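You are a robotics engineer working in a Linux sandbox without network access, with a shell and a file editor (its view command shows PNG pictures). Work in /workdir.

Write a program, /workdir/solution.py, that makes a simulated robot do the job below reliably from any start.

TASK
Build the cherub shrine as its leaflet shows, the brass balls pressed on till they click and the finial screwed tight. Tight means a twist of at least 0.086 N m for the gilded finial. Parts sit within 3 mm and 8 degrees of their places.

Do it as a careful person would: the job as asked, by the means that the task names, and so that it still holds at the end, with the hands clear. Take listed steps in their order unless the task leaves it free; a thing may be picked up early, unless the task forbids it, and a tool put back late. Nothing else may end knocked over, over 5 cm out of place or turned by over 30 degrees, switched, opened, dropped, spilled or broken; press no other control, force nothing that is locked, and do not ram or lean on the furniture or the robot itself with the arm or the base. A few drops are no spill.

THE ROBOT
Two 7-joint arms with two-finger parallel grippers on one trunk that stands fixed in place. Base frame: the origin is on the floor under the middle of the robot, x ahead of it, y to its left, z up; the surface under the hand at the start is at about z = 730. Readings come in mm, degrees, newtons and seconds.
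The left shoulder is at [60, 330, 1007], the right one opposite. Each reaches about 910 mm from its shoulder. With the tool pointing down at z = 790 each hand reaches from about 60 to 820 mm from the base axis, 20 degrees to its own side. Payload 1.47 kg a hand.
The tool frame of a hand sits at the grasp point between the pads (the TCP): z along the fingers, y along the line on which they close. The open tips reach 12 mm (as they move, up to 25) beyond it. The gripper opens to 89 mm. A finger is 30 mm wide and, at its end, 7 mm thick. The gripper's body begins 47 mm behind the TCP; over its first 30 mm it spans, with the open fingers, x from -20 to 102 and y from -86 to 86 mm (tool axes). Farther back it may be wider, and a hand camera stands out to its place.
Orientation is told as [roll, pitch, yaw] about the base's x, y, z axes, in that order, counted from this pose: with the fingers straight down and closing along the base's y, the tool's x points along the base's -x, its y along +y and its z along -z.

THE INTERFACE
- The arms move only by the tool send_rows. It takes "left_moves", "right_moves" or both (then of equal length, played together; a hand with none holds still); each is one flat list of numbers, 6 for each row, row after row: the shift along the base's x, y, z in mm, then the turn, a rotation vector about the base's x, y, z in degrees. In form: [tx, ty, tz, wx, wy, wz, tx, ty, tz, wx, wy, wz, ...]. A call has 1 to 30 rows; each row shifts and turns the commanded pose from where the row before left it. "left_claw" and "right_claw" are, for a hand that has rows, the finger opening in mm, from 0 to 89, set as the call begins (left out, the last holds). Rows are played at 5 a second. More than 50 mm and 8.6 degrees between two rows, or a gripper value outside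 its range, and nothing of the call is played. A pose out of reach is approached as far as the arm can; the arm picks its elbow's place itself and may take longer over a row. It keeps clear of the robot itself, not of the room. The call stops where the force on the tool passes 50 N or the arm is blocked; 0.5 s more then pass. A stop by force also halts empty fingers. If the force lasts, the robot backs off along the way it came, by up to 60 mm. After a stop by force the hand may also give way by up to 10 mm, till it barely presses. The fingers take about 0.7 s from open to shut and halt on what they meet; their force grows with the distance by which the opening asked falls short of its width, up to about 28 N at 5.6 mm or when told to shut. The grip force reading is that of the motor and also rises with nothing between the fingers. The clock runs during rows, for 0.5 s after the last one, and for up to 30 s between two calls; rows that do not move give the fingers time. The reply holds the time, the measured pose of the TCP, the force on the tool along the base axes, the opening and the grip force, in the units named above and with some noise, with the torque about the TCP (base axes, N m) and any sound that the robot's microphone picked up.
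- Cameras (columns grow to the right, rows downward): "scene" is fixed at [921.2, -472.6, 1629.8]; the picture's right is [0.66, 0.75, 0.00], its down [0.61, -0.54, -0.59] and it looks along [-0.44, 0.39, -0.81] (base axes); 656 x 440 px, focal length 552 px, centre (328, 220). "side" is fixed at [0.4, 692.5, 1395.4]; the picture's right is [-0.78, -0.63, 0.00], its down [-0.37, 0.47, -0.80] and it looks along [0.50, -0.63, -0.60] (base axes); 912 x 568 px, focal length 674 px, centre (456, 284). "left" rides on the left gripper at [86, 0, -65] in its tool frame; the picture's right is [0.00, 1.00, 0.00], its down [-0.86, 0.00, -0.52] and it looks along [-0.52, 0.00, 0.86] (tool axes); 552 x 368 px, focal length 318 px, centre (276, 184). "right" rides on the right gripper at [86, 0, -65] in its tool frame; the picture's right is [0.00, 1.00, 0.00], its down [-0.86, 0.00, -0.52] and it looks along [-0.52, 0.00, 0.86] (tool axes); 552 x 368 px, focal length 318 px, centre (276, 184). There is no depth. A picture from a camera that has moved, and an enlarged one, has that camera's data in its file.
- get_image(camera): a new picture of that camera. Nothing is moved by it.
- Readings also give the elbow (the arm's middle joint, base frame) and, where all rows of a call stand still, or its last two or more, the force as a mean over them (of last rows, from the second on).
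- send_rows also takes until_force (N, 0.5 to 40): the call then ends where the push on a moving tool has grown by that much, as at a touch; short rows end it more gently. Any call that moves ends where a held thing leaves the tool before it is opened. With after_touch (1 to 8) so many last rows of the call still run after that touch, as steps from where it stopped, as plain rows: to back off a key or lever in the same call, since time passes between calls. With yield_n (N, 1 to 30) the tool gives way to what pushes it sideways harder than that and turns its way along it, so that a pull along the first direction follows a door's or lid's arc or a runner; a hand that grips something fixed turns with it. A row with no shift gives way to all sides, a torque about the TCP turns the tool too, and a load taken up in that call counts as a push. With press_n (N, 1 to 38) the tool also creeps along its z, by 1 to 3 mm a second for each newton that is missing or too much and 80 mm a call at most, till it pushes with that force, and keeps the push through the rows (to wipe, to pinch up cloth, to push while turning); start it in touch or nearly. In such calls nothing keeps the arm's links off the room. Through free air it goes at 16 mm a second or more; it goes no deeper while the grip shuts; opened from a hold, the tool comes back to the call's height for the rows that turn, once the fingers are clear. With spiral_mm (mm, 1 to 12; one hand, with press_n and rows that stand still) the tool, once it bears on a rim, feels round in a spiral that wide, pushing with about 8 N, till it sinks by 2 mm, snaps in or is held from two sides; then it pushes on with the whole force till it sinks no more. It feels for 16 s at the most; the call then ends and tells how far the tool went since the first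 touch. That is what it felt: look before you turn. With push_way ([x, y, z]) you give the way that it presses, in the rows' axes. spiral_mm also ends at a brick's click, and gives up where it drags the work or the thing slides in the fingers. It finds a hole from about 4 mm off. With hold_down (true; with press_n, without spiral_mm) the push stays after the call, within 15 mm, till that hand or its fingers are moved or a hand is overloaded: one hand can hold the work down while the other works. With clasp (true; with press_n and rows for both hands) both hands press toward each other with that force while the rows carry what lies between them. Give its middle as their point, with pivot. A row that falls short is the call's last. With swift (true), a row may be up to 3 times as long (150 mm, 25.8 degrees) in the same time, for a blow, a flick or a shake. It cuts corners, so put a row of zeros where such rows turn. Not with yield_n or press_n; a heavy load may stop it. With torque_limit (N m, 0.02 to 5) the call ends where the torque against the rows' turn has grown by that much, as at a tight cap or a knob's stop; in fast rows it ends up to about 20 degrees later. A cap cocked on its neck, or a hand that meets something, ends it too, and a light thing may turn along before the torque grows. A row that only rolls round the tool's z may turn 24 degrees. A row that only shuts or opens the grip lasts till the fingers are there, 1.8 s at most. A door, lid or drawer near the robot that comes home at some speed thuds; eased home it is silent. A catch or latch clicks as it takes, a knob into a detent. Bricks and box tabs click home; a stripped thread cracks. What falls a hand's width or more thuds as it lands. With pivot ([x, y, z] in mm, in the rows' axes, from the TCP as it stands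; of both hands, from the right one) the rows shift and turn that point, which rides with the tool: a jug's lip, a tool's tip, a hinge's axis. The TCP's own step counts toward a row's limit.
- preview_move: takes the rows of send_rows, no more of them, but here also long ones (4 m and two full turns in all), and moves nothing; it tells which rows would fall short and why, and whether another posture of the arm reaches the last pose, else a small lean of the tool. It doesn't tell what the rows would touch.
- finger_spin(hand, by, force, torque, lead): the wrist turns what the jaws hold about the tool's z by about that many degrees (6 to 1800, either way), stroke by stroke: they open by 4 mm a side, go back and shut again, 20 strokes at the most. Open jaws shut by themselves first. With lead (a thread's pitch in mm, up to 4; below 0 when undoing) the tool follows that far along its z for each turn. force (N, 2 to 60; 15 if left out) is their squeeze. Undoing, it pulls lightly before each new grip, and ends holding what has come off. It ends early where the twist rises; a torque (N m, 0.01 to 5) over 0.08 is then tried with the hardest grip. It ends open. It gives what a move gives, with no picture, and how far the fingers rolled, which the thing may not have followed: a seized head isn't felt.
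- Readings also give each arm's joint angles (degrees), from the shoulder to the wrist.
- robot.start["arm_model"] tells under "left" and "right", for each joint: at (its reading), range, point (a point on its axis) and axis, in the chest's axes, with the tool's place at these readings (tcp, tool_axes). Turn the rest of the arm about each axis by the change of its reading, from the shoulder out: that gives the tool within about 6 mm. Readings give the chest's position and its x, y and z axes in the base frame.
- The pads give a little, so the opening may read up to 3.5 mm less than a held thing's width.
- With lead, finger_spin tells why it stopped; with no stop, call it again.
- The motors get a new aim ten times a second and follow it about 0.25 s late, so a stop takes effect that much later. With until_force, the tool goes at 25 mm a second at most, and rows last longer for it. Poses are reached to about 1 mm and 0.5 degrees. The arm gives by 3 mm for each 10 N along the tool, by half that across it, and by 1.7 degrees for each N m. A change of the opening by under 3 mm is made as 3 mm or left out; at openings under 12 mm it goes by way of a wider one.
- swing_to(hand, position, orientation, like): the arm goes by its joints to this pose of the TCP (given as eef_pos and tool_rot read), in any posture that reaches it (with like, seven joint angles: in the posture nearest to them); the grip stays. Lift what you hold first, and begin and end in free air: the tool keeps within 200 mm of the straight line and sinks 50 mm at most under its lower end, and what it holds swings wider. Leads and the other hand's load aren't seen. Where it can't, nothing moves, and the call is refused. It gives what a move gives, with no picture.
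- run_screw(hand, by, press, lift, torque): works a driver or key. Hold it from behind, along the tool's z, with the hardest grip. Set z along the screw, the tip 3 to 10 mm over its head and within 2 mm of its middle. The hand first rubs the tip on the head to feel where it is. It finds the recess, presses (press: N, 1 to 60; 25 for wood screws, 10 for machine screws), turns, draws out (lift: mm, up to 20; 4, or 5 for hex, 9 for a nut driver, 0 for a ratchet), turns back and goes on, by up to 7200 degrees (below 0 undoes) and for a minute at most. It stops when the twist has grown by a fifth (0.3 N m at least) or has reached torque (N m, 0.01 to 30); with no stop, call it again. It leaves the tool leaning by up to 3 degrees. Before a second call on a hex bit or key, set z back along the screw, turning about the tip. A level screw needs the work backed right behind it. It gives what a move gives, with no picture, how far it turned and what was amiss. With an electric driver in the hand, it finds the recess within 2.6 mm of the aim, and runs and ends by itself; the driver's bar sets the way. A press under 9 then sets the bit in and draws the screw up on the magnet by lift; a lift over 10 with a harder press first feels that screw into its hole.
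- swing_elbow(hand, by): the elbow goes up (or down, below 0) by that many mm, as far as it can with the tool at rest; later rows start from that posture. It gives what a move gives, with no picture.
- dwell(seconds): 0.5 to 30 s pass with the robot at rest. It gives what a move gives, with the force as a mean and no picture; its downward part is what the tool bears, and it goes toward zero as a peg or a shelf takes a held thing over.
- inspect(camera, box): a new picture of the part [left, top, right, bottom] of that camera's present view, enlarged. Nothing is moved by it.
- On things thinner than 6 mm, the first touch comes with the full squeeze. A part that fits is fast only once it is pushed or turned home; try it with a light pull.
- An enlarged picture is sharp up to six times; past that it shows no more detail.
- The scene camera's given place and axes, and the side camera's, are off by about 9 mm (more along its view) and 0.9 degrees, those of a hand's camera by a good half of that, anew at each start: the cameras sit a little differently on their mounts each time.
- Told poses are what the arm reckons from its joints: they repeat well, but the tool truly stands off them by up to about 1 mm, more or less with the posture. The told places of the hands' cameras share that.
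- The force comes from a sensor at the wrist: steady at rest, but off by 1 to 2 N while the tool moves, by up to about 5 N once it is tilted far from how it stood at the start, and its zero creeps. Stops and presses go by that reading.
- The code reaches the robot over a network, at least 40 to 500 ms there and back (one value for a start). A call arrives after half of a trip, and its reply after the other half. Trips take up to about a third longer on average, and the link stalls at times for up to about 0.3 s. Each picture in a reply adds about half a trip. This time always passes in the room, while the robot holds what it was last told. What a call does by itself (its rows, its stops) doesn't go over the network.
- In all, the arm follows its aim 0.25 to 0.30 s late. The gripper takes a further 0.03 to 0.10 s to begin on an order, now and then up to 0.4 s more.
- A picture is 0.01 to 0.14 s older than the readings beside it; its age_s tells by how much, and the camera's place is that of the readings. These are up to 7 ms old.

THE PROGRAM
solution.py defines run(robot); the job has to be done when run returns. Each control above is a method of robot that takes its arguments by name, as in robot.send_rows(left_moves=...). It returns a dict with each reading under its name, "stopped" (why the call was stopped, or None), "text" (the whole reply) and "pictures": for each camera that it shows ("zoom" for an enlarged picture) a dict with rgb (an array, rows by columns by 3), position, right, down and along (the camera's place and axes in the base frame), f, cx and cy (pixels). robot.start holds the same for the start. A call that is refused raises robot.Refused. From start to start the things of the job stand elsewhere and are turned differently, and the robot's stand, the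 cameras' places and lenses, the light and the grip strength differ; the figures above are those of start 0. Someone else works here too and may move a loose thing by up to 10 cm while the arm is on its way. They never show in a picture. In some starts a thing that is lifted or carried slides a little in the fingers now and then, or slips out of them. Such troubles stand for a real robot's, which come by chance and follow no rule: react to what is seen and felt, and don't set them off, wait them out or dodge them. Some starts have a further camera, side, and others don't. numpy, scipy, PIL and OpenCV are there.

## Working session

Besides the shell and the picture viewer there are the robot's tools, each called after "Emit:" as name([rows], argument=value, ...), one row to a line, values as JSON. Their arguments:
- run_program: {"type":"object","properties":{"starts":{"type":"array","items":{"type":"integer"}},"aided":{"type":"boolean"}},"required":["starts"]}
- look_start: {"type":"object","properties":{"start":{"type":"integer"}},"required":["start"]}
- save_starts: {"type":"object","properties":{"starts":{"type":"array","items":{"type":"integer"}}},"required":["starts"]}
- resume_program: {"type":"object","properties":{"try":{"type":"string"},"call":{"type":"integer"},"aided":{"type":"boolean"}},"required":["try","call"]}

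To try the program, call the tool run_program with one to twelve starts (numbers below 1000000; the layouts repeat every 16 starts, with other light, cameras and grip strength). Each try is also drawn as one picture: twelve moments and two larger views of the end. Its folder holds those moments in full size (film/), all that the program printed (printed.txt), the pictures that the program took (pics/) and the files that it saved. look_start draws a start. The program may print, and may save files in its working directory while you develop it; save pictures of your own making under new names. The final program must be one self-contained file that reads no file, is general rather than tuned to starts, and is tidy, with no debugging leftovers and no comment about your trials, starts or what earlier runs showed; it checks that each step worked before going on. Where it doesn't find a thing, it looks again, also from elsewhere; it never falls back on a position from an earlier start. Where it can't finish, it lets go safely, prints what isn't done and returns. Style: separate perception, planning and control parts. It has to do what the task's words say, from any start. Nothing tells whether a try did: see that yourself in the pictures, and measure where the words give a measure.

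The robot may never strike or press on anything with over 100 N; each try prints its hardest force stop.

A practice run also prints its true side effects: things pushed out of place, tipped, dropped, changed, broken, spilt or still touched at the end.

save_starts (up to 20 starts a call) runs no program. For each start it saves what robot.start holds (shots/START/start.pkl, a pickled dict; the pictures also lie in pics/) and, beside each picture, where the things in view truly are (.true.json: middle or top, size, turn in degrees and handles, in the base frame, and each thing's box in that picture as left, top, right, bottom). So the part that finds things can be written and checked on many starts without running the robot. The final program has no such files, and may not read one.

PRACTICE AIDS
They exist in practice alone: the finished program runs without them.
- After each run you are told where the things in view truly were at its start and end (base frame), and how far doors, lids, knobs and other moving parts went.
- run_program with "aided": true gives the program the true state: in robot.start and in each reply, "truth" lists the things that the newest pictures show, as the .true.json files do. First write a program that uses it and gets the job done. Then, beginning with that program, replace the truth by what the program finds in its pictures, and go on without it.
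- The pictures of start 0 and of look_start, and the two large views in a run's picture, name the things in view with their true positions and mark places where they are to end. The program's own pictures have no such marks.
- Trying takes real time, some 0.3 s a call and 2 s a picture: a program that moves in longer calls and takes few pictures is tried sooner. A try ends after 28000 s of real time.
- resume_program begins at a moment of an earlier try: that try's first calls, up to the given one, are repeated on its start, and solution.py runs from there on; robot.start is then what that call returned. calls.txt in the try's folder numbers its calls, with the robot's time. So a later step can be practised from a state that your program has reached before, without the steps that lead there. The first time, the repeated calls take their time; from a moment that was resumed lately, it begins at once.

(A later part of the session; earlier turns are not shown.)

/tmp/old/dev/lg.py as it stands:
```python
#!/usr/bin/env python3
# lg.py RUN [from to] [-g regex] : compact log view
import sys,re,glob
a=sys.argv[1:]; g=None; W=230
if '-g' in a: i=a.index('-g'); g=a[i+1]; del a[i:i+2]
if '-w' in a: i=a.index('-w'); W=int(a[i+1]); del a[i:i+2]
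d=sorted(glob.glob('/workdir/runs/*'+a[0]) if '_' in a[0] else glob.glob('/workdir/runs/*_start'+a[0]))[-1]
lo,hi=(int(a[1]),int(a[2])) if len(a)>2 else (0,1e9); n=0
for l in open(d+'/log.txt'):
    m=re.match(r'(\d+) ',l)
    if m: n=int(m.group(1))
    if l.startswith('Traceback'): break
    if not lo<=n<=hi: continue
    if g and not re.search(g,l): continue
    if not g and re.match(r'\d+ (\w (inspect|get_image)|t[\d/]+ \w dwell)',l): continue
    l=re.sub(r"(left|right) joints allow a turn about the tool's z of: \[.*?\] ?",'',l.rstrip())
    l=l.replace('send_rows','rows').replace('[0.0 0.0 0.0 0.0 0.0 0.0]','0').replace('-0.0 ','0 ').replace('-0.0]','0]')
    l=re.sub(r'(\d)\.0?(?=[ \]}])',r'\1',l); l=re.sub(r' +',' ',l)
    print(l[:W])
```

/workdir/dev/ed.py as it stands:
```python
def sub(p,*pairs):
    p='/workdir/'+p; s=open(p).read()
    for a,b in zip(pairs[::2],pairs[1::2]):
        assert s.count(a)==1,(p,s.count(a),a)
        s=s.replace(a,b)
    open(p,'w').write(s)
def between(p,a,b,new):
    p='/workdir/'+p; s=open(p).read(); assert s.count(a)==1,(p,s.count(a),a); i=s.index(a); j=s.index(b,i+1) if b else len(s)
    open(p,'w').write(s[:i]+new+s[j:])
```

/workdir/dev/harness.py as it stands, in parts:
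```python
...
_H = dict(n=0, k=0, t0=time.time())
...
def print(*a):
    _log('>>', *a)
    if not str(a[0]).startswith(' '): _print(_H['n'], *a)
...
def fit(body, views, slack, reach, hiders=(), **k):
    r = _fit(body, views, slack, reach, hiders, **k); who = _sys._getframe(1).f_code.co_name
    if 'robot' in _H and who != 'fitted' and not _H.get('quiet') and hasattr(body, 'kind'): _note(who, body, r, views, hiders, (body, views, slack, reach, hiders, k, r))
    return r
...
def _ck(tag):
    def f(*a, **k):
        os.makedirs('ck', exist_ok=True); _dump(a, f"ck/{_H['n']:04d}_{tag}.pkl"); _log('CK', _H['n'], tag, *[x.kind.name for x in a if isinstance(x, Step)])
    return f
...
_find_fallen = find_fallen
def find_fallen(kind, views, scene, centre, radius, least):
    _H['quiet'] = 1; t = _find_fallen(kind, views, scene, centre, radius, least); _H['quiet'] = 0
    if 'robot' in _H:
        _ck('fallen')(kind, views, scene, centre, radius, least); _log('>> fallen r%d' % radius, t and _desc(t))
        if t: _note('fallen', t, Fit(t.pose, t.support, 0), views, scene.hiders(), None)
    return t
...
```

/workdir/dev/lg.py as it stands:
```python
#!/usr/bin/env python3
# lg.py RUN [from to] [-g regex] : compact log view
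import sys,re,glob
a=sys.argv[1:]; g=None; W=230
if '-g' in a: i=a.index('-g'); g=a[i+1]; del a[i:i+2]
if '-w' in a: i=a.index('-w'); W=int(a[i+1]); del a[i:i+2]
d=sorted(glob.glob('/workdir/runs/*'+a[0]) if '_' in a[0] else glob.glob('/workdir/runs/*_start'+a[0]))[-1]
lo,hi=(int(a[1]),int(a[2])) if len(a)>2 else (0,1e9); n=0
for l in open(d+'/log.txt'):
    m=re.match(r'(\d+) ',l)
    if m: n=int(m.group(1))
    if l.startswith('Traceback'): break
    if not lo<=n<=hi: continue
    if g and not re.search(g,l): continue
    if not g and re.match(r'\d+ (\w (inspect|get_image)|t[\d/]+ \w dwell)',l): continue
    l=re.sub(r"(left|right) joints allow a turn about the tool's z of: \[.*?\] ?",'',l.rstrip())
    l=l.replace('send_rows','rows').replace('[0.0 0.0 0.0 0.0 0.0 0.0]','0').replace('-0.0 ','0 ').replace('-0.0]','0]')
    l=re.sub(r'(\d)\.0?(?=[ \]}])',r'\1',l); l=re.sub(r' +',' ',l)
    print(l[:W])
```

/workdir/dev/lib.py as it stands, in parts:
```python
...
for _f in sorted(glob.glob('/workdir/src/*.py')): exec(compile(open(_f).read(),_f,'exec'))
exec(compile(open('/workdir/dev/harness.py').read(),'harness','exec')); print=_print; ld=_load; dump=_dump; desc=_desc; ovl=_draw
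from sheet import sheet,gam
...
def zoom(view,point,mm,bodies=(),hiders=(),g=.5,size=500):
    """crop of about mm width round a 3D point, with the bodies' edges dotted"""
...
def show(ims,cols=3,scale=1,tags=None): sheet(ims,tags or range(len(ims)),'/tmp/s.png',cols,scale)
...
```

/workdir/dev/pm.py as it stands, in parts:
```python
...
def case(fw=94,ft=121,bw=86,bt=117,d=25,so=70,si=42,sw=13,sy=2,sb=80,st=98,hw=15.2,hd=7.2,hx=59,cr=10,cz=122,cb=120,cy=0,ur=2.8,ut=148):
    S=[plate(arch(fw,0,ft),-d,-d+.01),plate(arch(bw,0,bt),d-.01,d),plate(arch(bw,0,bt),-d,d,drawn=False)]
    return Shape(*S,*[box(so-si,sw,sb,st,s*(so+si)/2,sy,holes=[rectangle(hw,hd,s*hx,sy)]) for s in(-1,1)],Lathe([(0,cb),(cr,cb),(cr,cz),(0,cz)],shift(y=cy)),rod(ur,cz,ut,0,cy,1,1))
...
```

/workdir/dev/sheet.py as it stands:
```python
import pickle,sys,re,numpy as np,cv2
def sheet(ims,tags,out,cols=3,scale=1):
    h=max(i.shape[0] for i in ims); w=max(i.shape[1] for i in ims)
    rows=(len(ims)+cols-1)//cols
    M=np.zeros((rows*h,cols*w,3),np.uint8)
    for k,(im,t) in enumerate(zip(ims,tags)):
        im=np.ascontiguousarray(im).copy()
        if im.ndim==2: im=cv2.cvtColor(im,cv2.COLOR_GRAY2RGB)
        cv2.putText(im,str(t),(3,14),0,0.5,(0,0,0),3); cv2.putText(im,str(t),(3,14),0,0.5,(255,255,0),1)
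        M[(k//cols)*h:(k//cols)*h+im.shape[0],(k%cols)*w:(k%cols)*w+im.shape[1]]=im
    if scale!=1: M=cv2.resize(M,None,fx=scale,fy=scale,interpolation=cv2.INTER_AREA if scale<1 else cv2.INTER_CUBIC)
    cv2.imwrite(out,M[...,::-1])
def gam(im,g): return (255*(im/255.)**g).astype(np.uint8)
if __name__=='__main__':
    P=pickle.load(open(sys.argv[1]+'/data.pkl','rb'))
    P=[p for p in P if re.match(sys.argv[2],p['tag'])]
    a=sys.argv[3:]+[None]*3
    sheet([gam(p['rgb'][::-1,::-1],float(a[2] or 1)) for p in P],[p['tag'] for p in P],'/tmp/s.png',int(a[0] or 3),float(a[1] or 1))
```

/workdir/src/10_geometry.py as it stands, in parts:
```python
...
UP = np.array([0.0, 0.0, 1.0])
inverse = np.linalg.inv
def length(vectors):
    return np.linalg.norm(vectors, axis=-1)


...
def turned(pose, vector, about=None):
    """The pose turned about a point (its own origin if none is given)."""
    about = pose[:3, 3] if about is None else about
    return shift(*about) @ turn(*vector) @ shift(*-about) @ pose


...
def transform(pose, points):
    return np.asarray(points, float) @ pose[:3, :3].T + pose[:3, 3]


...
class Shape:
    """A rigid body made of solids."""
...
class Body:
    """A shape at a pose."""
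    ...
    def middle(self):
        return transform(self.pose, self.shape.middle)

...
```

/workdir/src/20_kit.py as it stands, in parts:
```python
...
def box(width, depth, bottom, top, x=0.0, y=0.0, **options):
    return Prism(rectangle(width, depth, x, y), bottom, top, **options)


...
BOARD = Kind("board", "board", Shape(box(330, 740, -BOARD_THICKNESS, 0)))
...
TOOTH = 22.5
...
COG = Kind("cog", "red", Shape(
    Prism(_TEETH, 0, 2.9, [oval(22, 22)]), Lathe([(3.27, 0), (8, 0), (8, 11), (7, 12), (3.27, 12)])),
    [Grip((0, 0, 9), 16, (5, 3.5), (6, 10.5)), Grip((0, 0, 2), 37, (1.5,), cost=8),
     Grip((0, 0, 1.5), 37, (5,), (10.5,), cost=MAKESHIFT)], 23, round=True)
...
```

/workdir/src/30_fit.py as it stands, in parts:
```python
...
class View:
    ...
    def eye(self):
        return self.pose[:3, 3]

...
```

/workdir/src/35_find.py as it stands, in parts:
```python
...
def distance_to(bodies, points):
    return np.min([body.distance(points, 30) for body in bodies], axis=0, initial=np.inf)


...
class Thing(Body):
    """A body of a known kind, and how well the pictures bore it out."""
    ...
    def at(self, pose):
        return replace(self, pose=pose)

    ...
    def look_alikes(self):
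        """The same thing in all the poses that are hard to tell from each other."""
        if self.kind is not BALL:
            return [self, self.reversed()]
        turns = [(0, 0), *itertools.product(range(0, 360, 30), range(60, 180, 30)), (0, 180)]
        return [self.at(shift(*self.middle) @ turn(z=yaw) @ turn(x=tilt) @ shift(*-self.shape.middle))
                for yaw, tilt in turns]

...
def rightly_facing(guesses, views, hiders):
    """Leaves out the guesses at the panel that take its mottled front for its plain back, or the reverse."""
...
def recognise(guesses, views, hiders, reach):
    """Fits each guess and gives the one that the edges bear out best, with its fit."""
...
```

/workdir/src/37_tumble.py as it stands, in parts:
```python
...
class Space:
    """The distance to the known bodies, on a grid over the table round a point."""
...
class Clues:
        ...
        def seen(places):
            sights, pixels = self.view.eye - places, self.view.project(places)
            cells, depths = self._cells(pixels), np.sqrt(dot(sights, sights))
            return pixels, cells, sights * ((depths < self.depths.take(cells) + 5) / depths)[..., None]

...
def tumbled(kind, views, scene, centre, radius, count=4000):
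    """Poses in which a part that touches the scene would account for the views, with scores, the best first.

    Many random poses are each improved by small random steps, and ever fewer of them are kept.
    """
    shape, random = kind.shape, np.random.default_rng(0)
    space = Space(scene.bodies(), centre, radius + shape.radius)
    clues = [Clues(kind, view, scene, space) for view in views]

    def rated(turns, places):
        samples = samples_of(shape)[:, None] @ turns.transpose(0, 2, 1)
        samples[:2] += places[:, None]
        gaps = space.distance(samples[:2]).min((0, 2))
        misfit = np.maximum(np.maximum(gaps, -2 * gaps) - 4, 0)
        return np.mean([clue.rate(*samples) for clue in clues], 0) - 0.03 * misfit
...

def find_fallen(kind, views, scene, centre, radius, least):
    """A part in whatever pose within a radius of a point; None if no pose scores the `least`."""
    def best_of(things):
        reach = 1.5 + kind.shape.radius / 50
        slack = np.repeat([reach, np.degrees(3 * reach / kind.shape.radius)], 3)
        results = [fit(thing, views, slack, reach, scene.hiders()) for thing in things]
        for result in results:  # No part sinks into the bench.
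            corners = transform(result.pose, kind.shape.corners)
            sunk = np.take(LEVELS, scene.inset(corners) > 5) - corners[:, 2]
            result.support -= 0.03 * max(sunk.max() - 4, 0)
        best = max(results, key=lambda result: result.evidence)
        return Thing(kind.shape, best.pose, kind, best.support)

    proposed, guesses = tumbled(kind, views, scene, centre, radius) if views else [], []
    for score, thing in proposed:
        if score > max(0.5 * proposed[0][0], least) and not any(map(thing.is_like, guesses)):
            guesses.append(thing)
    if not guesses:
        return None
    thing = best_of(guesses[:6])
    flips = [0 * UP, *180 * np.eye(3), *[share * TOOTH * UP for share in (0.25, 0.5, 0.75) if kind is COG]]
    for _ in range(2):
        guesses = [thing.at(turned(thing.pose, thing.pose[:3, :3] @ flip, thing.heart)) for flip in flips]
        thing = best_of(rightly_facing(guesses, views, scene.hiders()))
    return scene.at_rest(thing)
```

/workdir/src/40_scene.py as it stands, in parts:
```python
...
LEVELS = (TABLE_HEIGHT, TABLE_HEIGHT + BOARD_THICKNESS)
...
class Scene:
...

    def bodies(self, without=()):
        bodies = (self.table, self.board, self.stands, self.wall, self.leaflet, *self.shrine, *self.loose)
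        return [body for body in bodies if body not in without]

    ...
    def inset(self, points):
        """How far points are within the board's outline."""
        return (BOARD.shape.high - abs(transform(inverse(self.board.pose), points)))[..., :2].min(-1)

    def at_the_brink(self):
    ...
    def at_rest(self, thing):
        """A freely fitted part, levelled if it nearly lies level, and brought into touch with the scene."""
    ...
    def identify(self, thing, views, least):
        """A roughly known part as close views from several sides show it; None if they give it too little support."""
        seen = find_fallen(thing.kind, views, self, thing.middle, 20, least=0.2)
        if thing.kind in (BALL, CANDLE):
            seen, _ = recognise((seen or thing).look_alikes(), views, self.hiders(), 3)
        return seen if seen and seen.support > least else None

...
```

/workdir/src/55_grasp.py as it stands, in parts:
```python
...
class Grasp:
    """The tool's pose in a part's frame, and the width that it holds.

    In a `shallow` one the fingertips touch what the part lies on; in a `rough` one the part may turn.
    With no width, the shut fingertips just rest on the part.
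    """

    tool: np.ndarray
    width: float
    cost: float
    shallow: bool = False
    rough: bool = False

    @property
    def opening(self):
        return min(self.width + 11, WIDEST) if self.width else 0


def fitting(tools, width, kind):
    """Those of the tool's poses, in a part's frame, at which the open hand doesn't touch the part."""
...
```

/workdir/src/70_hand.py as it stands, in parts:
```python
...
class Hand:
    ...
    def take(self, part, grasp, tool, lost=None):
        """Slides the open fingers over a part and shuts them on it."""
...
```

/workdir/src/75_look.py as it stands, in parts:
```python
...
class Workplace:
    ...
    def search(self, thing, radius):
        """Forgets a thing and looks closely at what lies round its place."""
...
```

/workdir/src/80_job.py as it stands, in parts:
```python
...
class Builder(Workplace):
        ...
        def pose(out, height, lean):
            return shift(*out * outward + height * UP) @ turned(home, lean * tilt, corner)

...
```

```bash
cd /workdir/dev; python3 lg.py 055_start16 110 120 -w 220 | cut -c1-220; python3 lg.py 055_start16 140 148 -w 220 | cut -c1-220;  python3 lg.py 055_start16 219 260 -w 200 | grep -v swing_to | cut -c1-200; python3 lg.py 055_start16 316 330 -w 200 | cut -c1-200
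```

```text
CK 110 fallen
>> fallen r20 wing [464, -180, 755] up0.7 s0.69
 FIT 0110_018_fallen_wing sup 0.69 ext 0 moved [0 0 0 0 0 0]
>> FOUND wing [464, -180, 755] up0.7 s0.69 yaw 0
>> DRAG [-94 34 0] lean 0.0
111 t150/174 l rows {moves: 2x0 claw: 0} -> [285.3 424.5 1130.3] [0.1 -0.1 -179.8] F[0.1 0.1 0.2] g0.0
112 t154/177 r swing_to -> [284.8 -425.1 1130] [-0.2 -0.1 179.9] F[0.5 -0.1 0.2] g14.8
113 t157/179 l swing_to -> [449.9 229.9 1079.3] [0 -0.2 90.1] F[-0.2 0.1 0.1] g0.0
114 t159/180 l swing_to -> [462.9 -179.6 875.2] [0 0 0.2] F[0.2 0.2 -0.4] g0.0
116 t164/184 l rows {until_force: 6 moves: 12x[0.6 -1 -67 0 0 -0.2]} -> [464.8 -180.9 808.6] [0 0 -0.3] F[0.1 0.3 0.3] g0.0
117 t166/187 l rows {until_force: 2 moves: 14x[0 0 -15 0 0 0]} -> [464.7 -181.2 806.1] [0 0 -0.3] F[0.2 0.1 0.3] g0 T[-0.02 0.02 0.02] stopped in row 5 (left hand): TOUCH
118 t172/199 l rows {press_n: 5 push_way: [0 0 -1] moves: 29x[-94 34.2 0 0 0 0]} -> [372.4 -146.2 766.1] [0 -0.1 -0.3] F[1.1 0.2 1.7] g0 T[-0.02 0.01 0]
119 t174/202 l rows {moves: 5x[0 0 30 0 0 0]} -> [372.5 -145.7 795.6] [0 -0.1 -0.3] F[-0.1 0.1 0] g0.0
120 t175/203 l swing_to -> [389.4 -110.7 1041.9] [-0.3 31.1 59.9] F[1.1 0.9 -1] g0.0
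CK 140 fallen
>> fallen r20 wing [433, -174, 745] up0 s0.56
 FIT 0140_024_fallen_wing sup 0.56 ext 0 moved [0 0 0 0 0 0]
>> FOUND wing [433, -174, 745] up0 s0.56 yaw -33
>> DRAG [-56 21 0] lean 0.0
141 t208/237 l rows {moves: 2x0 claw: 0} -> [459.1 -108.8 850.1] [30.2 -3.7 -172.6] F[0.4 1.6 -0.9] g0.0
142 t211/240 l swing_to -> [431.2 -169.8 844.1] [0 0.1 -0.1] F[0 0.3 0.3] g0.0
144 t216/244 l rows {until_force: 6 moves: 12x[0 0.1 -67.3 0 -0.1 0]} -> [431.8 -168.8 776.7] [0 0.1 0] F[0.1 0.2 0.2] g0.0
145 t218/248 l rows {until_force: 2 moves: 14x[0 0 -15 0 0 0]} -> [432 -169.6 771.8] [0 0.1 0] F[-0.1 0.1 0.7] g0 T[-0.04 -0.05 0.01] stopped in row 8 (left hand): TOUCH
146 t222/262 l rows {press_n: 5 push_way: [0 0 -1] moves: 18x[-56.4 20.5 0 0 0 0]} -> [377.7 -150.7 771.9] [-0.2 -0.1 0.1] F[1.7 0 5.7] g0 T[-0.01 0.03 0.02]
147 t224/265 l rows {moves: 5x[0 0 30 0 0 0]} -> [375.5 -149.5 798.6] [-0.2 -0.1 0.1] F[-0.1 0.4 -0.2] g0.0
148 t225/266 l swing_to -> [396.5 -119.4 1041.8] [-0.2 31 59.8] F[0.8 1.3 -1] g0.0
CK 219 stock
STOCK 0.2s {} cog [618, 161, 748] up1 s0.33
>> FOUND candle [612, 67, 749] up0 s0.82 yaw -1
>> DRAG [-20 17 0] lean 0.0
220 t331/378 l rows {moves: 2x0 claw: 0} -> [285.1 425 1130.3] [-0.3 -0.1 -180] F[0.1 0.1 0.4] g0.0
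225 t343/388 l rows {until_force: 6 moves: 12x[0.3 -0.2 -67.1 -0.1 -0.1 -0.1]} -> [611.8 69.7 784.1] [0.1 0 30.1] F[0 0 0.5] g0.0
226 t345/391 l rows {until_force: 2 moves: 14x[0 0 -15 0 0 0]} -> [612 69.1 779.1] [0.1 0 30.1] F[0.1 0.2 0.8] g0 T[-0.04 0.04 0.02] stopped in row 8 (left hand): TOUCH
227 t347/398 l rows {press_n: 5 push_way: [0 0 -1] moves: 8x[-19.9 16.7 0 0 0 0]} -> [592.5 83.3 779.6] [-0.5 -0.2 29.9] F[0 -2.8 5.6] g0 T[-0.04 0 -0.02]
228 t349/401 l rows {moves: 5x[0 0 30 0 0 0]} -> [591.4 86.4 806.7] [-0.1 0.1 29.9] F[0.2 0.2 0.2] g0.0
231 t353/404 l rows {moves: 2x0 claw: 85} -> [591.8 123.7 1002.7] [-0.1 31.1 89.8] F[0.6 2 -0.9] g84.8
 TRUE little candle [602 82 749] 180 90 5
235 t357/408 l rows {moves: 2x0 claw: 50} -> [658.1 205.1 964.1] [35.4 34 139.5] F[0.8 2.7 -1.4] g49.9
239 t361/412 l rows {moves: 2x0 claw: 15} -> [521 27.4 989.2] [-7.4 2 57.8] F[0 0.8 0] g14.8
CK 240 stock
 FIT 0240_040_is_gone_cog sup 0.23 ext 1079 moved [-0.04 0.62 0.08 0 0 18.02]
STOCK 0.8s {} plinth [530, -47, 777] up1 s0.72; cog [618, 161, 748] up1 s0.33; candle [602, 80, 749] up0 s0.39
CK 249 fallen
>> fallen r20 candle [602, 83, 742] up-0.3 s-0.05
 FIT 0249_041_fallen_candle sup -0.05 ext 0 moved [0 0 0 0 0 0]
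 FIT 0249_042_identify_candle sup 0.31 ext 238 moved [ 0.03 -0.81 -0.35 -3.66 0.47 0.1 ]
CK 249 fallen
>> fallen r170 candle [602, 80, 749] up0 s0.68
 FIT 0249_043_fallen_candle sup 0.68 ext 0 moved [0 0 0 0 0 0]
CK 258 fallen
>> fallen r20 candle [602, 80, 748] up-0.2 s0.24
 FIT 0258_044_fallen_candle sup 0.24 ext 0 moved [0 0 0 0 0 0]
 FIT 0258_045_identify_candle sup 0.79 ext 364 moved [-0.4 -0.78 -0.02 -8.9 -1.79 -0.64]
>> FOUND candle [602, 80, 748] up0 s0.79 yaw 180
>> DRAG [-24 9 0] lean 0.0
259 t401/466 l rows {moves: 2x0 claw: 0} -> [601.8 43.7 841.3] [0 -13.9 90.1] F[0.1 -0.4 0.8] g0.0
CK 316 fallen
>> fallen r20 candle [589, 87, 749] up0 s0.75
 FIT 0316_053_fallen_candle sup 0.75 ext 0 moved [0 0 0 0 0 0]
 FIT 0316_054_identify_candle sup 0.76 ext 362 moved [ 0.06 0.07 -0.07 0.07 2.16 0.02]
>> FOUND candle [589, 87, 748] up0 s0.76 yaw 179
MOVE right cherub panel [608, -349, 808] up1 s0.61 -> [526 -55 865] cost 0 w 3 lean 0 0.0
317 t500/571 l swing_to -> [284.5 425.4 1130.2] [0 0 -179.9] F[0.7 0 0.1] g15.1
318 t502/573 r swing_to -> [613.7 -348.8 958.6] [0 0.1 -90.6] F[-0.3 -0.5 0] g15.1
 FIT 0320_055_pick_panel sup 0.54 ext 297 moved [ 0.29 0.24 0.1 0 -0 -0.35]
321 t504/575 r rows {moves: 2x[0.5 0.7 -20.1 -0.1 0 -0.4]} -> [612.8 -348.1 939.4] [0 0.1 -91.1] F[0 -0.3 0.5] g15.1
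322 t508/577 r rows {until_force: 6 moves: 14x[0.6 -0.3 -49.8 -0.1 0 0.1]} -> [614 -348.4 889.5] [0 0.1 -91.1] F[0 -0.2 0.3] g15.1
323 t509/580 r rows {moves: 2x0 claw: 0} -> [614 -348.3 889.4] [0 0.1 -91.1] F[0 -0.1 0.3] g2.3
324 t510/582 r rows {moves: 7x[0 0 44 0 0 0]} -> [613.9 -348.3 916.2] [0.1 0.1 -91.1] F[-0.5 -0.3 0.1] g0 T[0.04 -0.05 0.01] stopped in row 5 (right hand): the held thing left the tool
>> setback the cherub panel slipped out of the fingers
MOVE right ball [434, -437, 739] up0 s0.59 -> [ 449 -204 751] cost 4.8 w 19 lean 1 0.0
326 t521/597 r swing_to -> [435.7 -441.6 829] [0.2 -0.7 -70.4] F[0.3 -0.2 0.2] g0.0
328 t524/600 r rows {moves: 2x0 claw: 30} -> [435.6 -441.7 829] [0.2 -0.7 -70.4] F[0.2 0 0.3] g29.9
 FIT 0329_056_pick_ball sup 0.50 ext 74 moved [-0.47 0.68 -0.34 0.83 0.08 6.54]
 FIT 0329_057_pick_ball sup 0.68 ext 110 moved [ 0.89 -2.49 0.23 4.53 0.93 -8.26]
CK 329 fallen
>> fallen r20 None
 FIT 0329_058_identify_ball sup 0.00 ext 0 moved [0 0 0 0 0 0]
>> setback the ball needed a closer look
330 t528/603 r swing_to -> [284.9 -424.8 1130.1] [0.1 0 179.8] F[0.3 -0.3 0.1] g29.9
```

```bash
cd /workdir/dev; cat > /tmp/x.py <<'E'
from lib import *
kind,views,sc,c,r,least=ld('/workdir/runs/055_start16/ck/0258_fallen.pkl')
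P=tumbled(kind,views,sc,c,r)
for s,t in P[:8]: print('%.2f'%s,desc(t),t.pose[:3,2].round(2))
t=find_fallen(kind,views,sc,c,r,least); print(desc(t))
print([desc(x) for x in sc.loose if length(x.middle-c)<120],[desc(x) for x in sc.shrine])
show([zoom(v,c,110,[t],g=.8) for v in views],3)
E
python3 - < /tmp/x.py
```

```text
0.90 candle [602, 82, 743] up-0.2 s1.00 [ 0.04 -0.98 -0.18]
0.88 candle [602, 81, 744] up-0.2 s1.00 [ 0.06 -0.98 -0.18]
0.87 candle [602, 81, 743] up-0.2 s1.00 [ 0.04 -0.98 -0.18]
0.87 candle [602, 81, 744] up-0.2 s1.00 [ 0.05 -0.98 -0.17]
0.86 candle [603, 81, 743] up-0.2 s1.00 [ 0.06 -0.98 -0.17]
0.86 candle [603, 81, 744] up-0.2 s1.00 [ 0.07 -0.99 -0.15]
0.86 candle [604, 82, 743] up-0.2 s1.00 [ 0.08 -0.98 -0.17]
0.85 candle [602, 81, 743] up-0.2 s1.00 [ 0.05 -0.98 -0.18]
candle [602, 80, 748] up-0.2 s0.24
['cog [618, 161, 748] up1.0 s0.33'] ['plinth [530, -47, 777] up1.0 s0.72']
```

View /tmp/s.png

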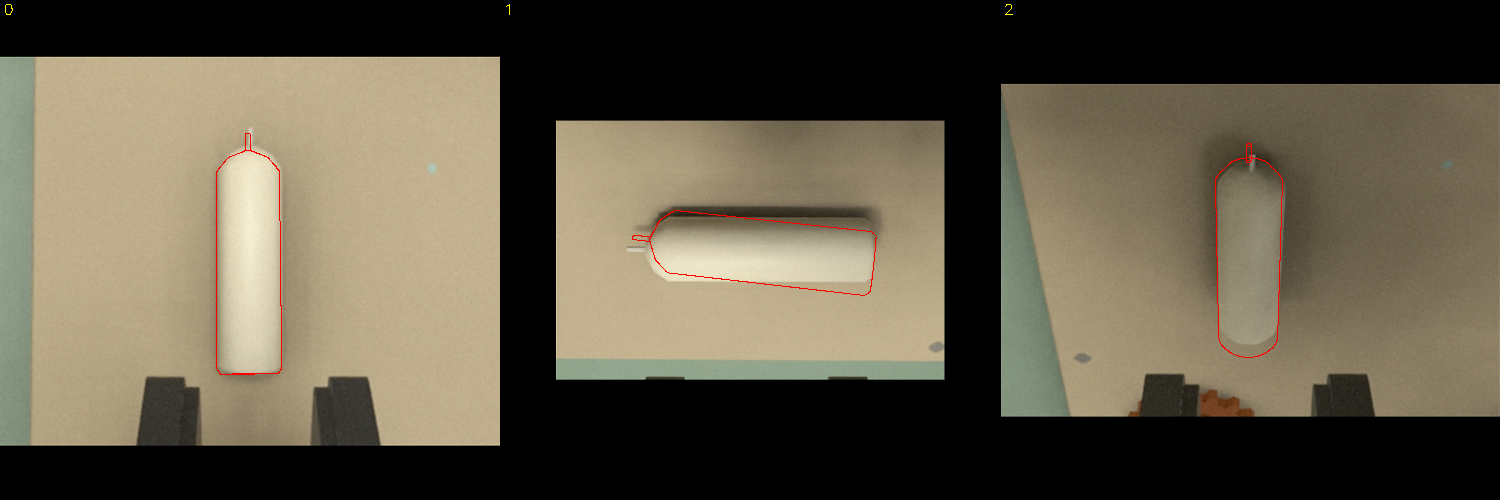

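```bash
cd /workdir/dev; python3 - <<'E'
from ed import *
sub('src/37_tumble.py','''        for result in results:  # No part sinks into the bench.
            corners = transform(result.pose, kind.shape.corners)
            sunk = np.take(LEVELS, scene.inset(corners) > 5) - corners[:, 2]
            result.support -= 0.03 * max(sunk.max() - 4, 0)
''','''        for result in results:
            sunk = -distance_to([scene.table, scene.footing], transform(result.pose, kind.shape.corners)).min()
            result.support -= 0.03 * max(sunk - 4, 0)
''','Space(scene.bodies(), centre','Space([*scene.bodies(), scene.footing], centre')
sub('src/20_kit.py','''WALL = ''','''FOOTING = Shape(box(330, 740, -300, 0))
WALL = ''')
sub('src/40_scene.py','''    def bodies(self, without=()):''','''    @property
    def footing(self):
        """The board and all that is under it."""
        return Body(FOOTING, self.board.pose)

    def bodies(self, without=()):''','''        """How far points are within the board's outline."""
        return (BOARD.shape.high - abs(transform(inverse(self.board.pose), points)))[..., :2].min(-1)
''','''        """How far points are within the board's outline."""
        return (BOARD.shape.high - abs(transform(inverse(self.board.pose), points)))[..., :2].min(-1)
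''','recognise((seen or thing).look_alikes(), views','recognise((seen if seen and seen.support > 0.2 else thing).look_alikes(), views')
E
python3 - < /tmp/x.py | tail -5; cat t_fallen.py; ls fallen | wc -l
```

```text
0.78 candle [602, 81, 746] up-0.2 s1.00 [ 0.08 -0.98 -0.16]
0.77 candle [601, 80, 748] up-0.2 s1.00 [ 0.1  -0.98 -0.16]
0.76 candle [603, 81, 746] up-0.2 s1.00 [ 0.08 -0.98 -0.18]
candle [602, 80, 748] up0.0 s0.79
['cog [618, 161, 748] up1.0 s0.33'] ['plinth [530, -47, 777] up1.0 s0.72']
from lib import *
st=load(17)['start']; arms=[Arm(x,st) for x in('left','right')]
for f in sorted(glob.glob('/workdir/dev/fallen/*.pkl')):
    sc,t=ld(f)
    if sys.argv[1:] and not any(a in t.kind.name or a in f for a in sys.argv[1:]): continue
    t=sc.at_rest(t); sc.loose.append(t); t0=time.time()
    pl=Planner(sc,arms,t.kind); G=grasps_of(t.kind); w=set()
    for a in arms: w|={g.width for g,c in zip(G,pl._access(a,t,t,equivalents)[0]) if np.isfinite(c)}
    out=[]
    for k in [i for i,s in enumerate(STEPS) if s.kind is t.kind]:
        while len(sc.shrine)<k: sc.shrine.append(sc.seat(STEPS[len(sc.shrine)]))
        p2=Planner(sc,arms,t.kind,sc.target(STEPS[k])); p2._known=dict(pl._known); m=p2.first_move([t])
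        out.append('%.0f'%m.cost+(' w%g lean %.0f>%.0f %s'%(m.grasp.width,angle_between(m.pick[:3,2],-UP),angle_between(m.place[:3,2],-UP),'seat' if m.goal is p2.seat else 'HAND w%g'%m.taken.width if m.taken else 'stop') if np.isfinite(m.cost) else ''))
    print(f[-8:-4],desc(t),'face %.0f'%angle_between(t.pose[:3,1],-UP),'widths',w,out,'%.0fs'%(time.time()-t0),flush=True)
33
```

```bash
cd /workdir/dev; cat > /tmp/y.py <<'E'
from lib import *
import re
fs=sorted(glob.glob('/workdir/runs/054_start*/ck/*_fallen.pkl'))[int(sys.argv[1])::4]
for f in fs:
    a=ld(f); n=int(f.split('/')[-1][:4]); log=open(f.split('/ck')[0]+'/log.txt').read()
    old=re.findall(r'CK %d fallen\n>> fallen (.*)'%n,log)[-1]
    t=find_fallen(*a); m=re.search(r'\[(.*)\] up(\S+) s(\S+)',old)
    if t and m:
        p=np.array(eval(m[1])); 
        if length(p-t.middle)<2.5 and abs(float(m[2])-t.pose[2,2])<.15 and abs(float(m[3])-t.support)<.04: print('.',end='',flush=True); continue
    elif not t and not m: print(',',end='',flush=True); continue
    print('\n',f[18:],old,'->',t and desc(t),flush=True)
E
(timeout 400 python3 - 0 < /tmp/y.py > /tmp/d0.txt 2>&1 & timeout 400 python3 - 2 < /tmp/y.py > /tmp/d1.txt 2>&1; wait); cat /tmp/d0.txt /tmp/d1.txt
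```

```text
.
 start16/ck/0472_fallen.pkl r20 ball [565, -243, 756] up-1.0 s0.38 -> ball [564, -245, 760] up0.9 s0.54

 start16/ck/0674_fallen.pkl r170 cherub panel [580, -316, 807] up1.0 s0.52 -> cherub panel [588, -314, 799] up1.0 s0.37
.........,...
 start18/ck/1132_fallen.pkl r20 candle [367, -60, 749] up0.0 s0.82 -> candle [367, -60, 749] up0.0 s0.77
.....
 start20/ck/1152_fallen.pkl r170 candle [1051, 163, 739] up0.3 s0.49 -> candle [1054, 168, 736] up-0.0 s0.40
...
 start20/ck/1466_fallen.pkl r170 candle [588, -62, 781] up0.4 s0.38 -> candle [660, -89, 908] up0.1 s0.21
..
 start20/ck/1717_fallen.pkl r170 candle [601, -64, 784] up0.7 s0.21 -> candle [650, -71, 878] up-0.2 s0.25
,
 start20/ck/1807_fallen.pkl r20 candle [598, -102, 837] up0.5 s0.23 -> candle [622, -65, 782] up0.6 s0.17
........
 start20/ck/2453_fallen.pkl r170 candle [530, -57, 905] up-0.2 s0.35 -> candle [526, -55, 896] up0.2 s0.36
.
 start20/ck/2550_fallen.pkl r50 None -> candle [573, -66, 845] up1.0 s0.11
....
 start20/ck/3018_fallen.pkl r170 candle [584, -89, 858] up-0.5 s0.18 -> candle [399, -178, 733] up-0.2 s0.16

 start21/ck/0241_fallen.pkl r20 deck [563, 258, 741] up-1.0 s0.76 -> deck [563, 258, 757] up1.0 s0.73
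,,
 start21/ck/0497_fallen.pkl r50 deck [609, 47, 790] up-1.0 s0.42 -> deck [609, 75, 828] up0.6 s0.19

 start21/ck/0539_fallen.pkl r50 deck [736, 29, 800] up0.1 s0.44 -> deck [731, 23, 847] up0.1 s0.31
..
 start21/ck/0727_fallen.pkl r170 deck [631, 25, 810] up-0.9 s0.09 -> deck [607, 11, 829] up0.4 s0.35

 start21/ck/0774_fallen.pkl r170 deck [744, -46, 836] up-0.0 s0.39 -> deck [744, 41, 835] up-0.0 s0.34

 start21/ck/0821_fallen.pkl r170 deck [744, 25, 808] up-0.0 s0.39 -> deck [758, 41, 844] up-0.1 s0.30
,,,..
 start21/ck/1997_fallen.pkl r20 candle [585, -51, 750] up-0.0 s0.55 -> candle [585, -51, 750] up0.0 s0.09

 start21/ck/2098_fallen.pkl r20 candle [573, -46, 749] up-0.0 s0.65 -> candle [566, -45, 749] up-0.0 s0.53
...........
 start25/ck/1009_fallen.pkl r20 medallion [450, 107, 805] up-0.9 s0.39 -> medallion [446, 100, 804] up-1.0 s0.35
...........
 start18/ck/0194_fallen.pkl r170 leg [397, 96, 771] up-0.6 s0.27 -> leg [404, 92, 769] up0.1 s0.23
.........
 start20/ck/1047_fallen.pkl r20 candle [669, -98, 760] up-0.7 s0.15 -> candle [659, -45, 775] up0.5 s0.02

 start20/ck/1175_fallen.pkl r50 candle [585, -56, 784] up0.7 s0.00 -> candle [564, -75, 905] up0.0 s0.28
.....
 start20/ck/1696_fallen.pkl r50 candle [575, -84, 932] up0.9 s0.48 -> candle [568, -71, 774] up-0.2 s0.32
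..
 start20/ck/1831_fallen.pkl r20 candle [650, 9, 836] up0.7 s0.24 -> candle [652, 20, 866] up0.8 s0.37
.,
 start20/ck/2078_fallen.pkl r170 candle [621, -81, 833] up0.1 s0.34 -> candle [661, -46, 779] up0.8 s0.16
,..
 start20/ck/2386_fallen.pkl r20 candle [601, -61, 768] up-0.6 s0.02 -> candle [598, -56, 769] up0.5 s0.21
.
 start20/ck/2476_fallen.pkl r170 candle [401, -128, 708] up-0.3 s0.15 -> candle [609, -20, 781] up0.5 s0.24
.......,
 start21/ck/0383_fallen.pkl r20 deck [609, 47, 791] up-1.0 s0.45 -> None
,..
 start21/ck/0602_fallen.pkl r50 deck [621, 88, 811] up0.4 s0.36 -> deck [609, 48, 790] up-1.0 s0.42
.,,
 start21/ck/0844_fallen.pkl r170 deck [761, 177, 842] up-0.2 s0.29 -> deck [753, 168, 796] up-0.2 s0.36

 start21/ck/0937_fallen.pkl r50 None -> deck [618, 58, 826] up-0.5 s0.29
,...
 start21/ck/2058_fallen.pkl r20 candle [577, -48, 749] up0.0 s0.63 -> candle [577, -48, 749] up0.0 s0.58

 start21/ck/2160_fallen.pkl r170 candle [553, -43, 754] up0.2 s0.58 -> candle [558, -42, 750] up-0.0 s0.63
........
 start25/ck/0356_fallen.pkl r20 timer case [624, 432, 813] up1.0 s0.62 -> timer case [623, 433, 807] up0.3 s0.18
..
 start25/ck/1036_fallen.pkl r20 medallion [444, 85, 784] up0.8 s0.26 -> medallion [439, 96, 798] up-0.1 s0.25
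```

```bash
cd /workdir/dev; cat > /tmp/x.py <<'E'
from lib import *
ims=[]
for f in ('054_start25/ck/0356','054_start21/ck/1997','054_start16/ck/0674'):
    kind,views,sc,c,r,least=ld(f'/workdir/runs/{f}_fallen.pkl')
    P=tumbled(kind,views,sc,c,r)
    print(f,len(views),c.round())
    for s,t in P[:4]: print('  %.2f'%s,desc(t),t.pose[:3,2].round(2))
    t=find_fallen(kind,views,sc,c,r,least); print(desc(t),'sunk',-distance_to([sc.table,sc.footing],t.corners).min())
    ims+=[zoom(v,t.middle,4*kind.shape.radius,[t],g=.8,size=400) for v in views[:3]]
show(ims,3)
E
python3 - < /tmp/x.py
```

```text
054_start25/ck/0356 3 [624. 432. 813.]
  0.49 timer case [635, 422, 800] up0.0 s1.00 [ 0.8 -0.6  0. ]
  0.48 timer case [632, 420, 815] up0.9 s1.00 [ 0.39 -0.11  0.91]
  0.48 timer case [637, 424, 802] up0.0 s1.00 [ 0.81 -0.59  0.01]
  0.47 timer case [610, 444, 806] up0.3 s1.00 [-0.73  0.63  0.25]
timer case [623, 433, 807] up0.3 s0.18 sunk -8.76084785397427
054_start21/ck/1997 3 [585. -50. 749.]
  0.97 candle [585, -51, 749] up0.0 s1.00 [ 1.   -0.01  0.04]
  0.96 candle [585, -51, 748] up-0.0 s1.00 [ 1.   -0.01 -0.04]
  0.95 candle [585, -50, 750] up0.1 s1.00 [1.   0.04 0.06]
  0.93 candle [585, -51, 749] up0.0 s1.00 [ 1.   -0.05  0.02]
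candle [585, -51, 750] up0.0 s0.09 sunk -1.0331785030240326
054_start16/ck/0674 3 [ 566. -306.  783.]
  0.24 cherub panel [579, -300, 819] up0.9 s1.00 [-0.07  0.33  0.94]
  0.20 cherub panel [582, -309, 824] up0.9 s1.00 [-0.03  0.35  0.94]
  0.19 cherub panel [584, -303, 803] up0.2 s1.00 [-0.14  0.96  0.23]
  0.19 cherub panel [584, -320, 814] up1.0 s1.00 [-0.02 -0.08  1.  ]
cherub panel [588, -314, 799] up1.0 s0.37 sunk 8.879720959997144
```

View /tmp/s.png

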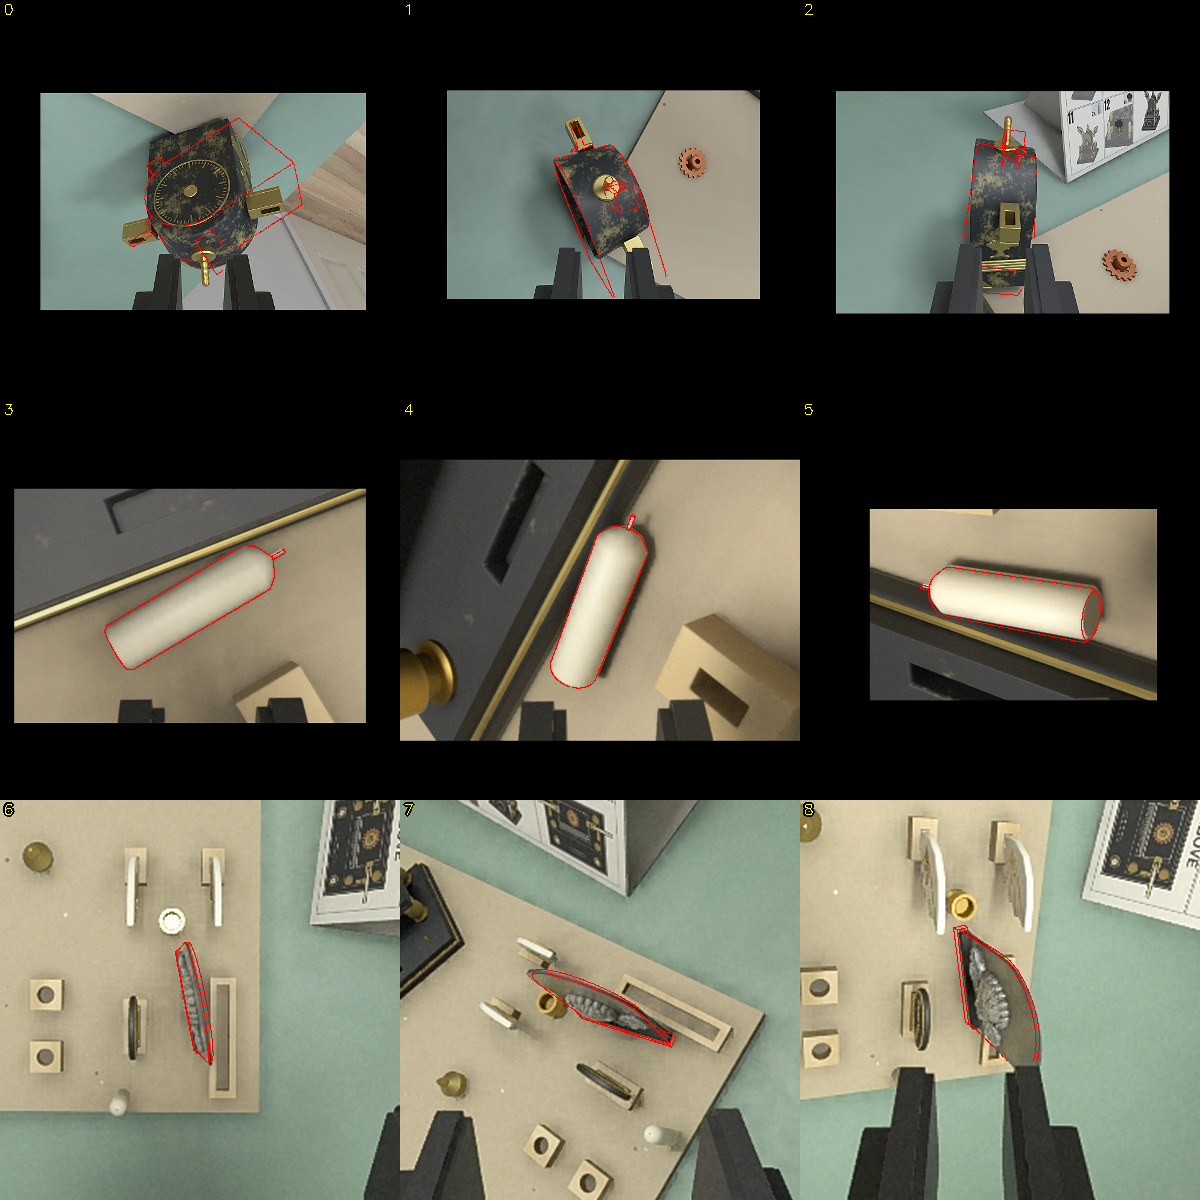

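```bash
cd /workdir/dev; cat > /tmp/x.py <<'E'
from lib import *
import lib
kind,views,sc,c,r,least=ld(f'/workdir/runs/054_start21/ck/1997_fallen.pkl')
f0=lib.fit
def f1(thing,*a,**k):
    r=f0(thing,*a,**k); print(desc(thing),thing.pose[:3,2].round(2),'->',thing.at(r.pose).middle.round(1),r.pose[:3,2].round(2),'s %.2f ext %.0f'%(r.support,r.extent),'sunk %.1f'%-distance_to([sc.table,sc.footing],thing.at(r.pose).corners).min()); return r
lib.fit=f1
t=find_fallen(kind,views,sc,c,r,least); print(desc(t))
E
python3 - < /tmp/x.py
```

```text
candle [585, -51, 749] up0.0 s1.00 [ 1.   -0.01  0.04] -> [585.3 -50.9 750.5] [ 1.    0.   -0.02] s 0.08 ext 367 sunk -1.1
candle [585, -51, 750] up-0.0 s0.08 [ 1.    0.   -0.02] -> [585.4 -50.4 749.1] [ 1.   -0.01  0.  ] s 0.70 ext 369 sunk 0.0
candle [580, -51, 751] up0.0 s0.08 [-1.   -0.    0.02] -> [578.7 -50.8 749.4] [-1.  0. -0.] s 0.35 ext 360 sunk -0.3
candle [580, -51, 751] up0.0 s0.08 [-1.   -0.    0.02] -> [578.7 -51.  750.2] [-1.    0.01 -0.  ] s 0.47 ext 359 sunk -1.1
candle [585, -51, 751] up-0.0 s0.08 [ 1.    0.   -0.02] -> [585.4 -50.4 749.2] [ 1.   -0.01  0.  ] s 0.68 ext 366 sunk -0.1
candle [585, -50, 749] up0.0 s0.70 [ 1.   -0.01  0.  ] -> [585.5 -50.8 750.3] [ 1. -0. -0.] s 0.07 ext 368 sunk -1.2
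candle [580, -50, 749] up-0.0 s0.70 [-1.    0.01 -0.  ] -> [578.8 -50.5 750. ] [-1.    0.01  0.  ] s 0.02 ext 359 sunk -0.9
candle [580, -50, 750] up-0.0 s0.70 [-1.    0.01 -0.  ] -> [578.7 -50.8 750.3] [-1.    0.01  0.  ] s 0.03 ext 355 sunk -1.2
candle [585, -50, 750] up0.0 s0.70 [ 1.   -0.01  0.  ] -> [585.4 -50.7 750.1] [ 1.   -0.01 -0.  ] s 0.09 ext 367 sunk -1.0
candle [585, -51, 750] up0.0 s0.09
```

```bash
cd /workdir/dev; python3 - <<'E'
from ed import *
between('src/37_tumble.py','def find_fallen(',None,'''def find_fallen(kind, views, scene, centre, radius, least, hints=()):
    """A part in whatever pose within a radius of a point; None if no pose scores the `least`.

    The `hints` are guesses that are tried in any case.
    """
    def fitted(thing):
        reach = 1.5 + kind.shape.radius / 50
        result = fit(thing, views, np.repeat([reach, np.degrees(3 * reach / kind.shape.radius)], 3), reach, hiders)
        sunk = -distance_to([scene.table, scene.footing], transform(result.pose, kind.shape.corners)).min()
        return replace(result, support=result.support - 0.03 * max(sunk - 4, 0))

    def best_of(results):
        best = max(results, key=lambda result: result.evidence)
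        return Thing(kind.shape, best.pose, kind, best.support)

    proposed = tumbled(kind, views, scene, centre, radius) if views else []
    guesses, results, hiders = [], [], scene.hiders()
    for score, thing in proposed:
        if score > max(0.5 * proposed[0][0], least) and not any(map(thing.is_like, guesses)):
            guesses.append(thing)
    if not guesses:
        return None
    thing = best_of(map(fitted, [*hints, *guesses[:6]]))
    flips = [0 * UP, *180 * np.eye(3), *[share * TOOTH * UP for share in (0.25, 0.5, 0.75) if kind is COG]]
    for _ in range(2):
        guesses = [thing.at(turned(thing.pose, thing.pose[:3, :3] @ flip, thing.heart)) for flip in flips]
        results += map(fitted, rightly_facing(guesses, views, hiders))
        thing = best_of(results)
    return scene.at_rest(thing)
''')
sub('src/40_scene.py','thing.middle, 20, least=0.2)','thing.middle, 20, least=0.2, hints=[thing])')
sub('dev/harness.py','''def find_fallen(kind, views, scene, centre, radius, least):
    _H['quiet'] = 1; t = _find_fallen(kind, views, scene, centre, radius, least)''','''def find_fallen(kind, views, scene, centre, radius, least, hints=()):
    _H['quiet'] = 1; t = _find_fallen(kind, views, scene, centre, radius, least, hints)''',"_ck('fallen')(kind, views, scene, centre, radius, least)","_ck('fallen')(kind, views, scene, centre, radius, least, hints)")
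E
python3 - < /tmp/x.py | tail -1; cd ..; awk 'length>120{print FILENAME":"FNR": "length}' src/*.py
```

```text
candle [585, -50, 749] up-0.0 s0.70
src/37_tumble.py:151: 122
src/50_arm.py:101: 121
src/55_grasp.py:43: 131
src/55_grasp.py:65: 125
src/55_grasp.py:96: 122
src/55_grasp.py:198: 122
src/55_grasp.py:251: 121
src/55_grasp.py:400: 123
src/75_look.py:160: 122
src/80_job.py:146: 121
```

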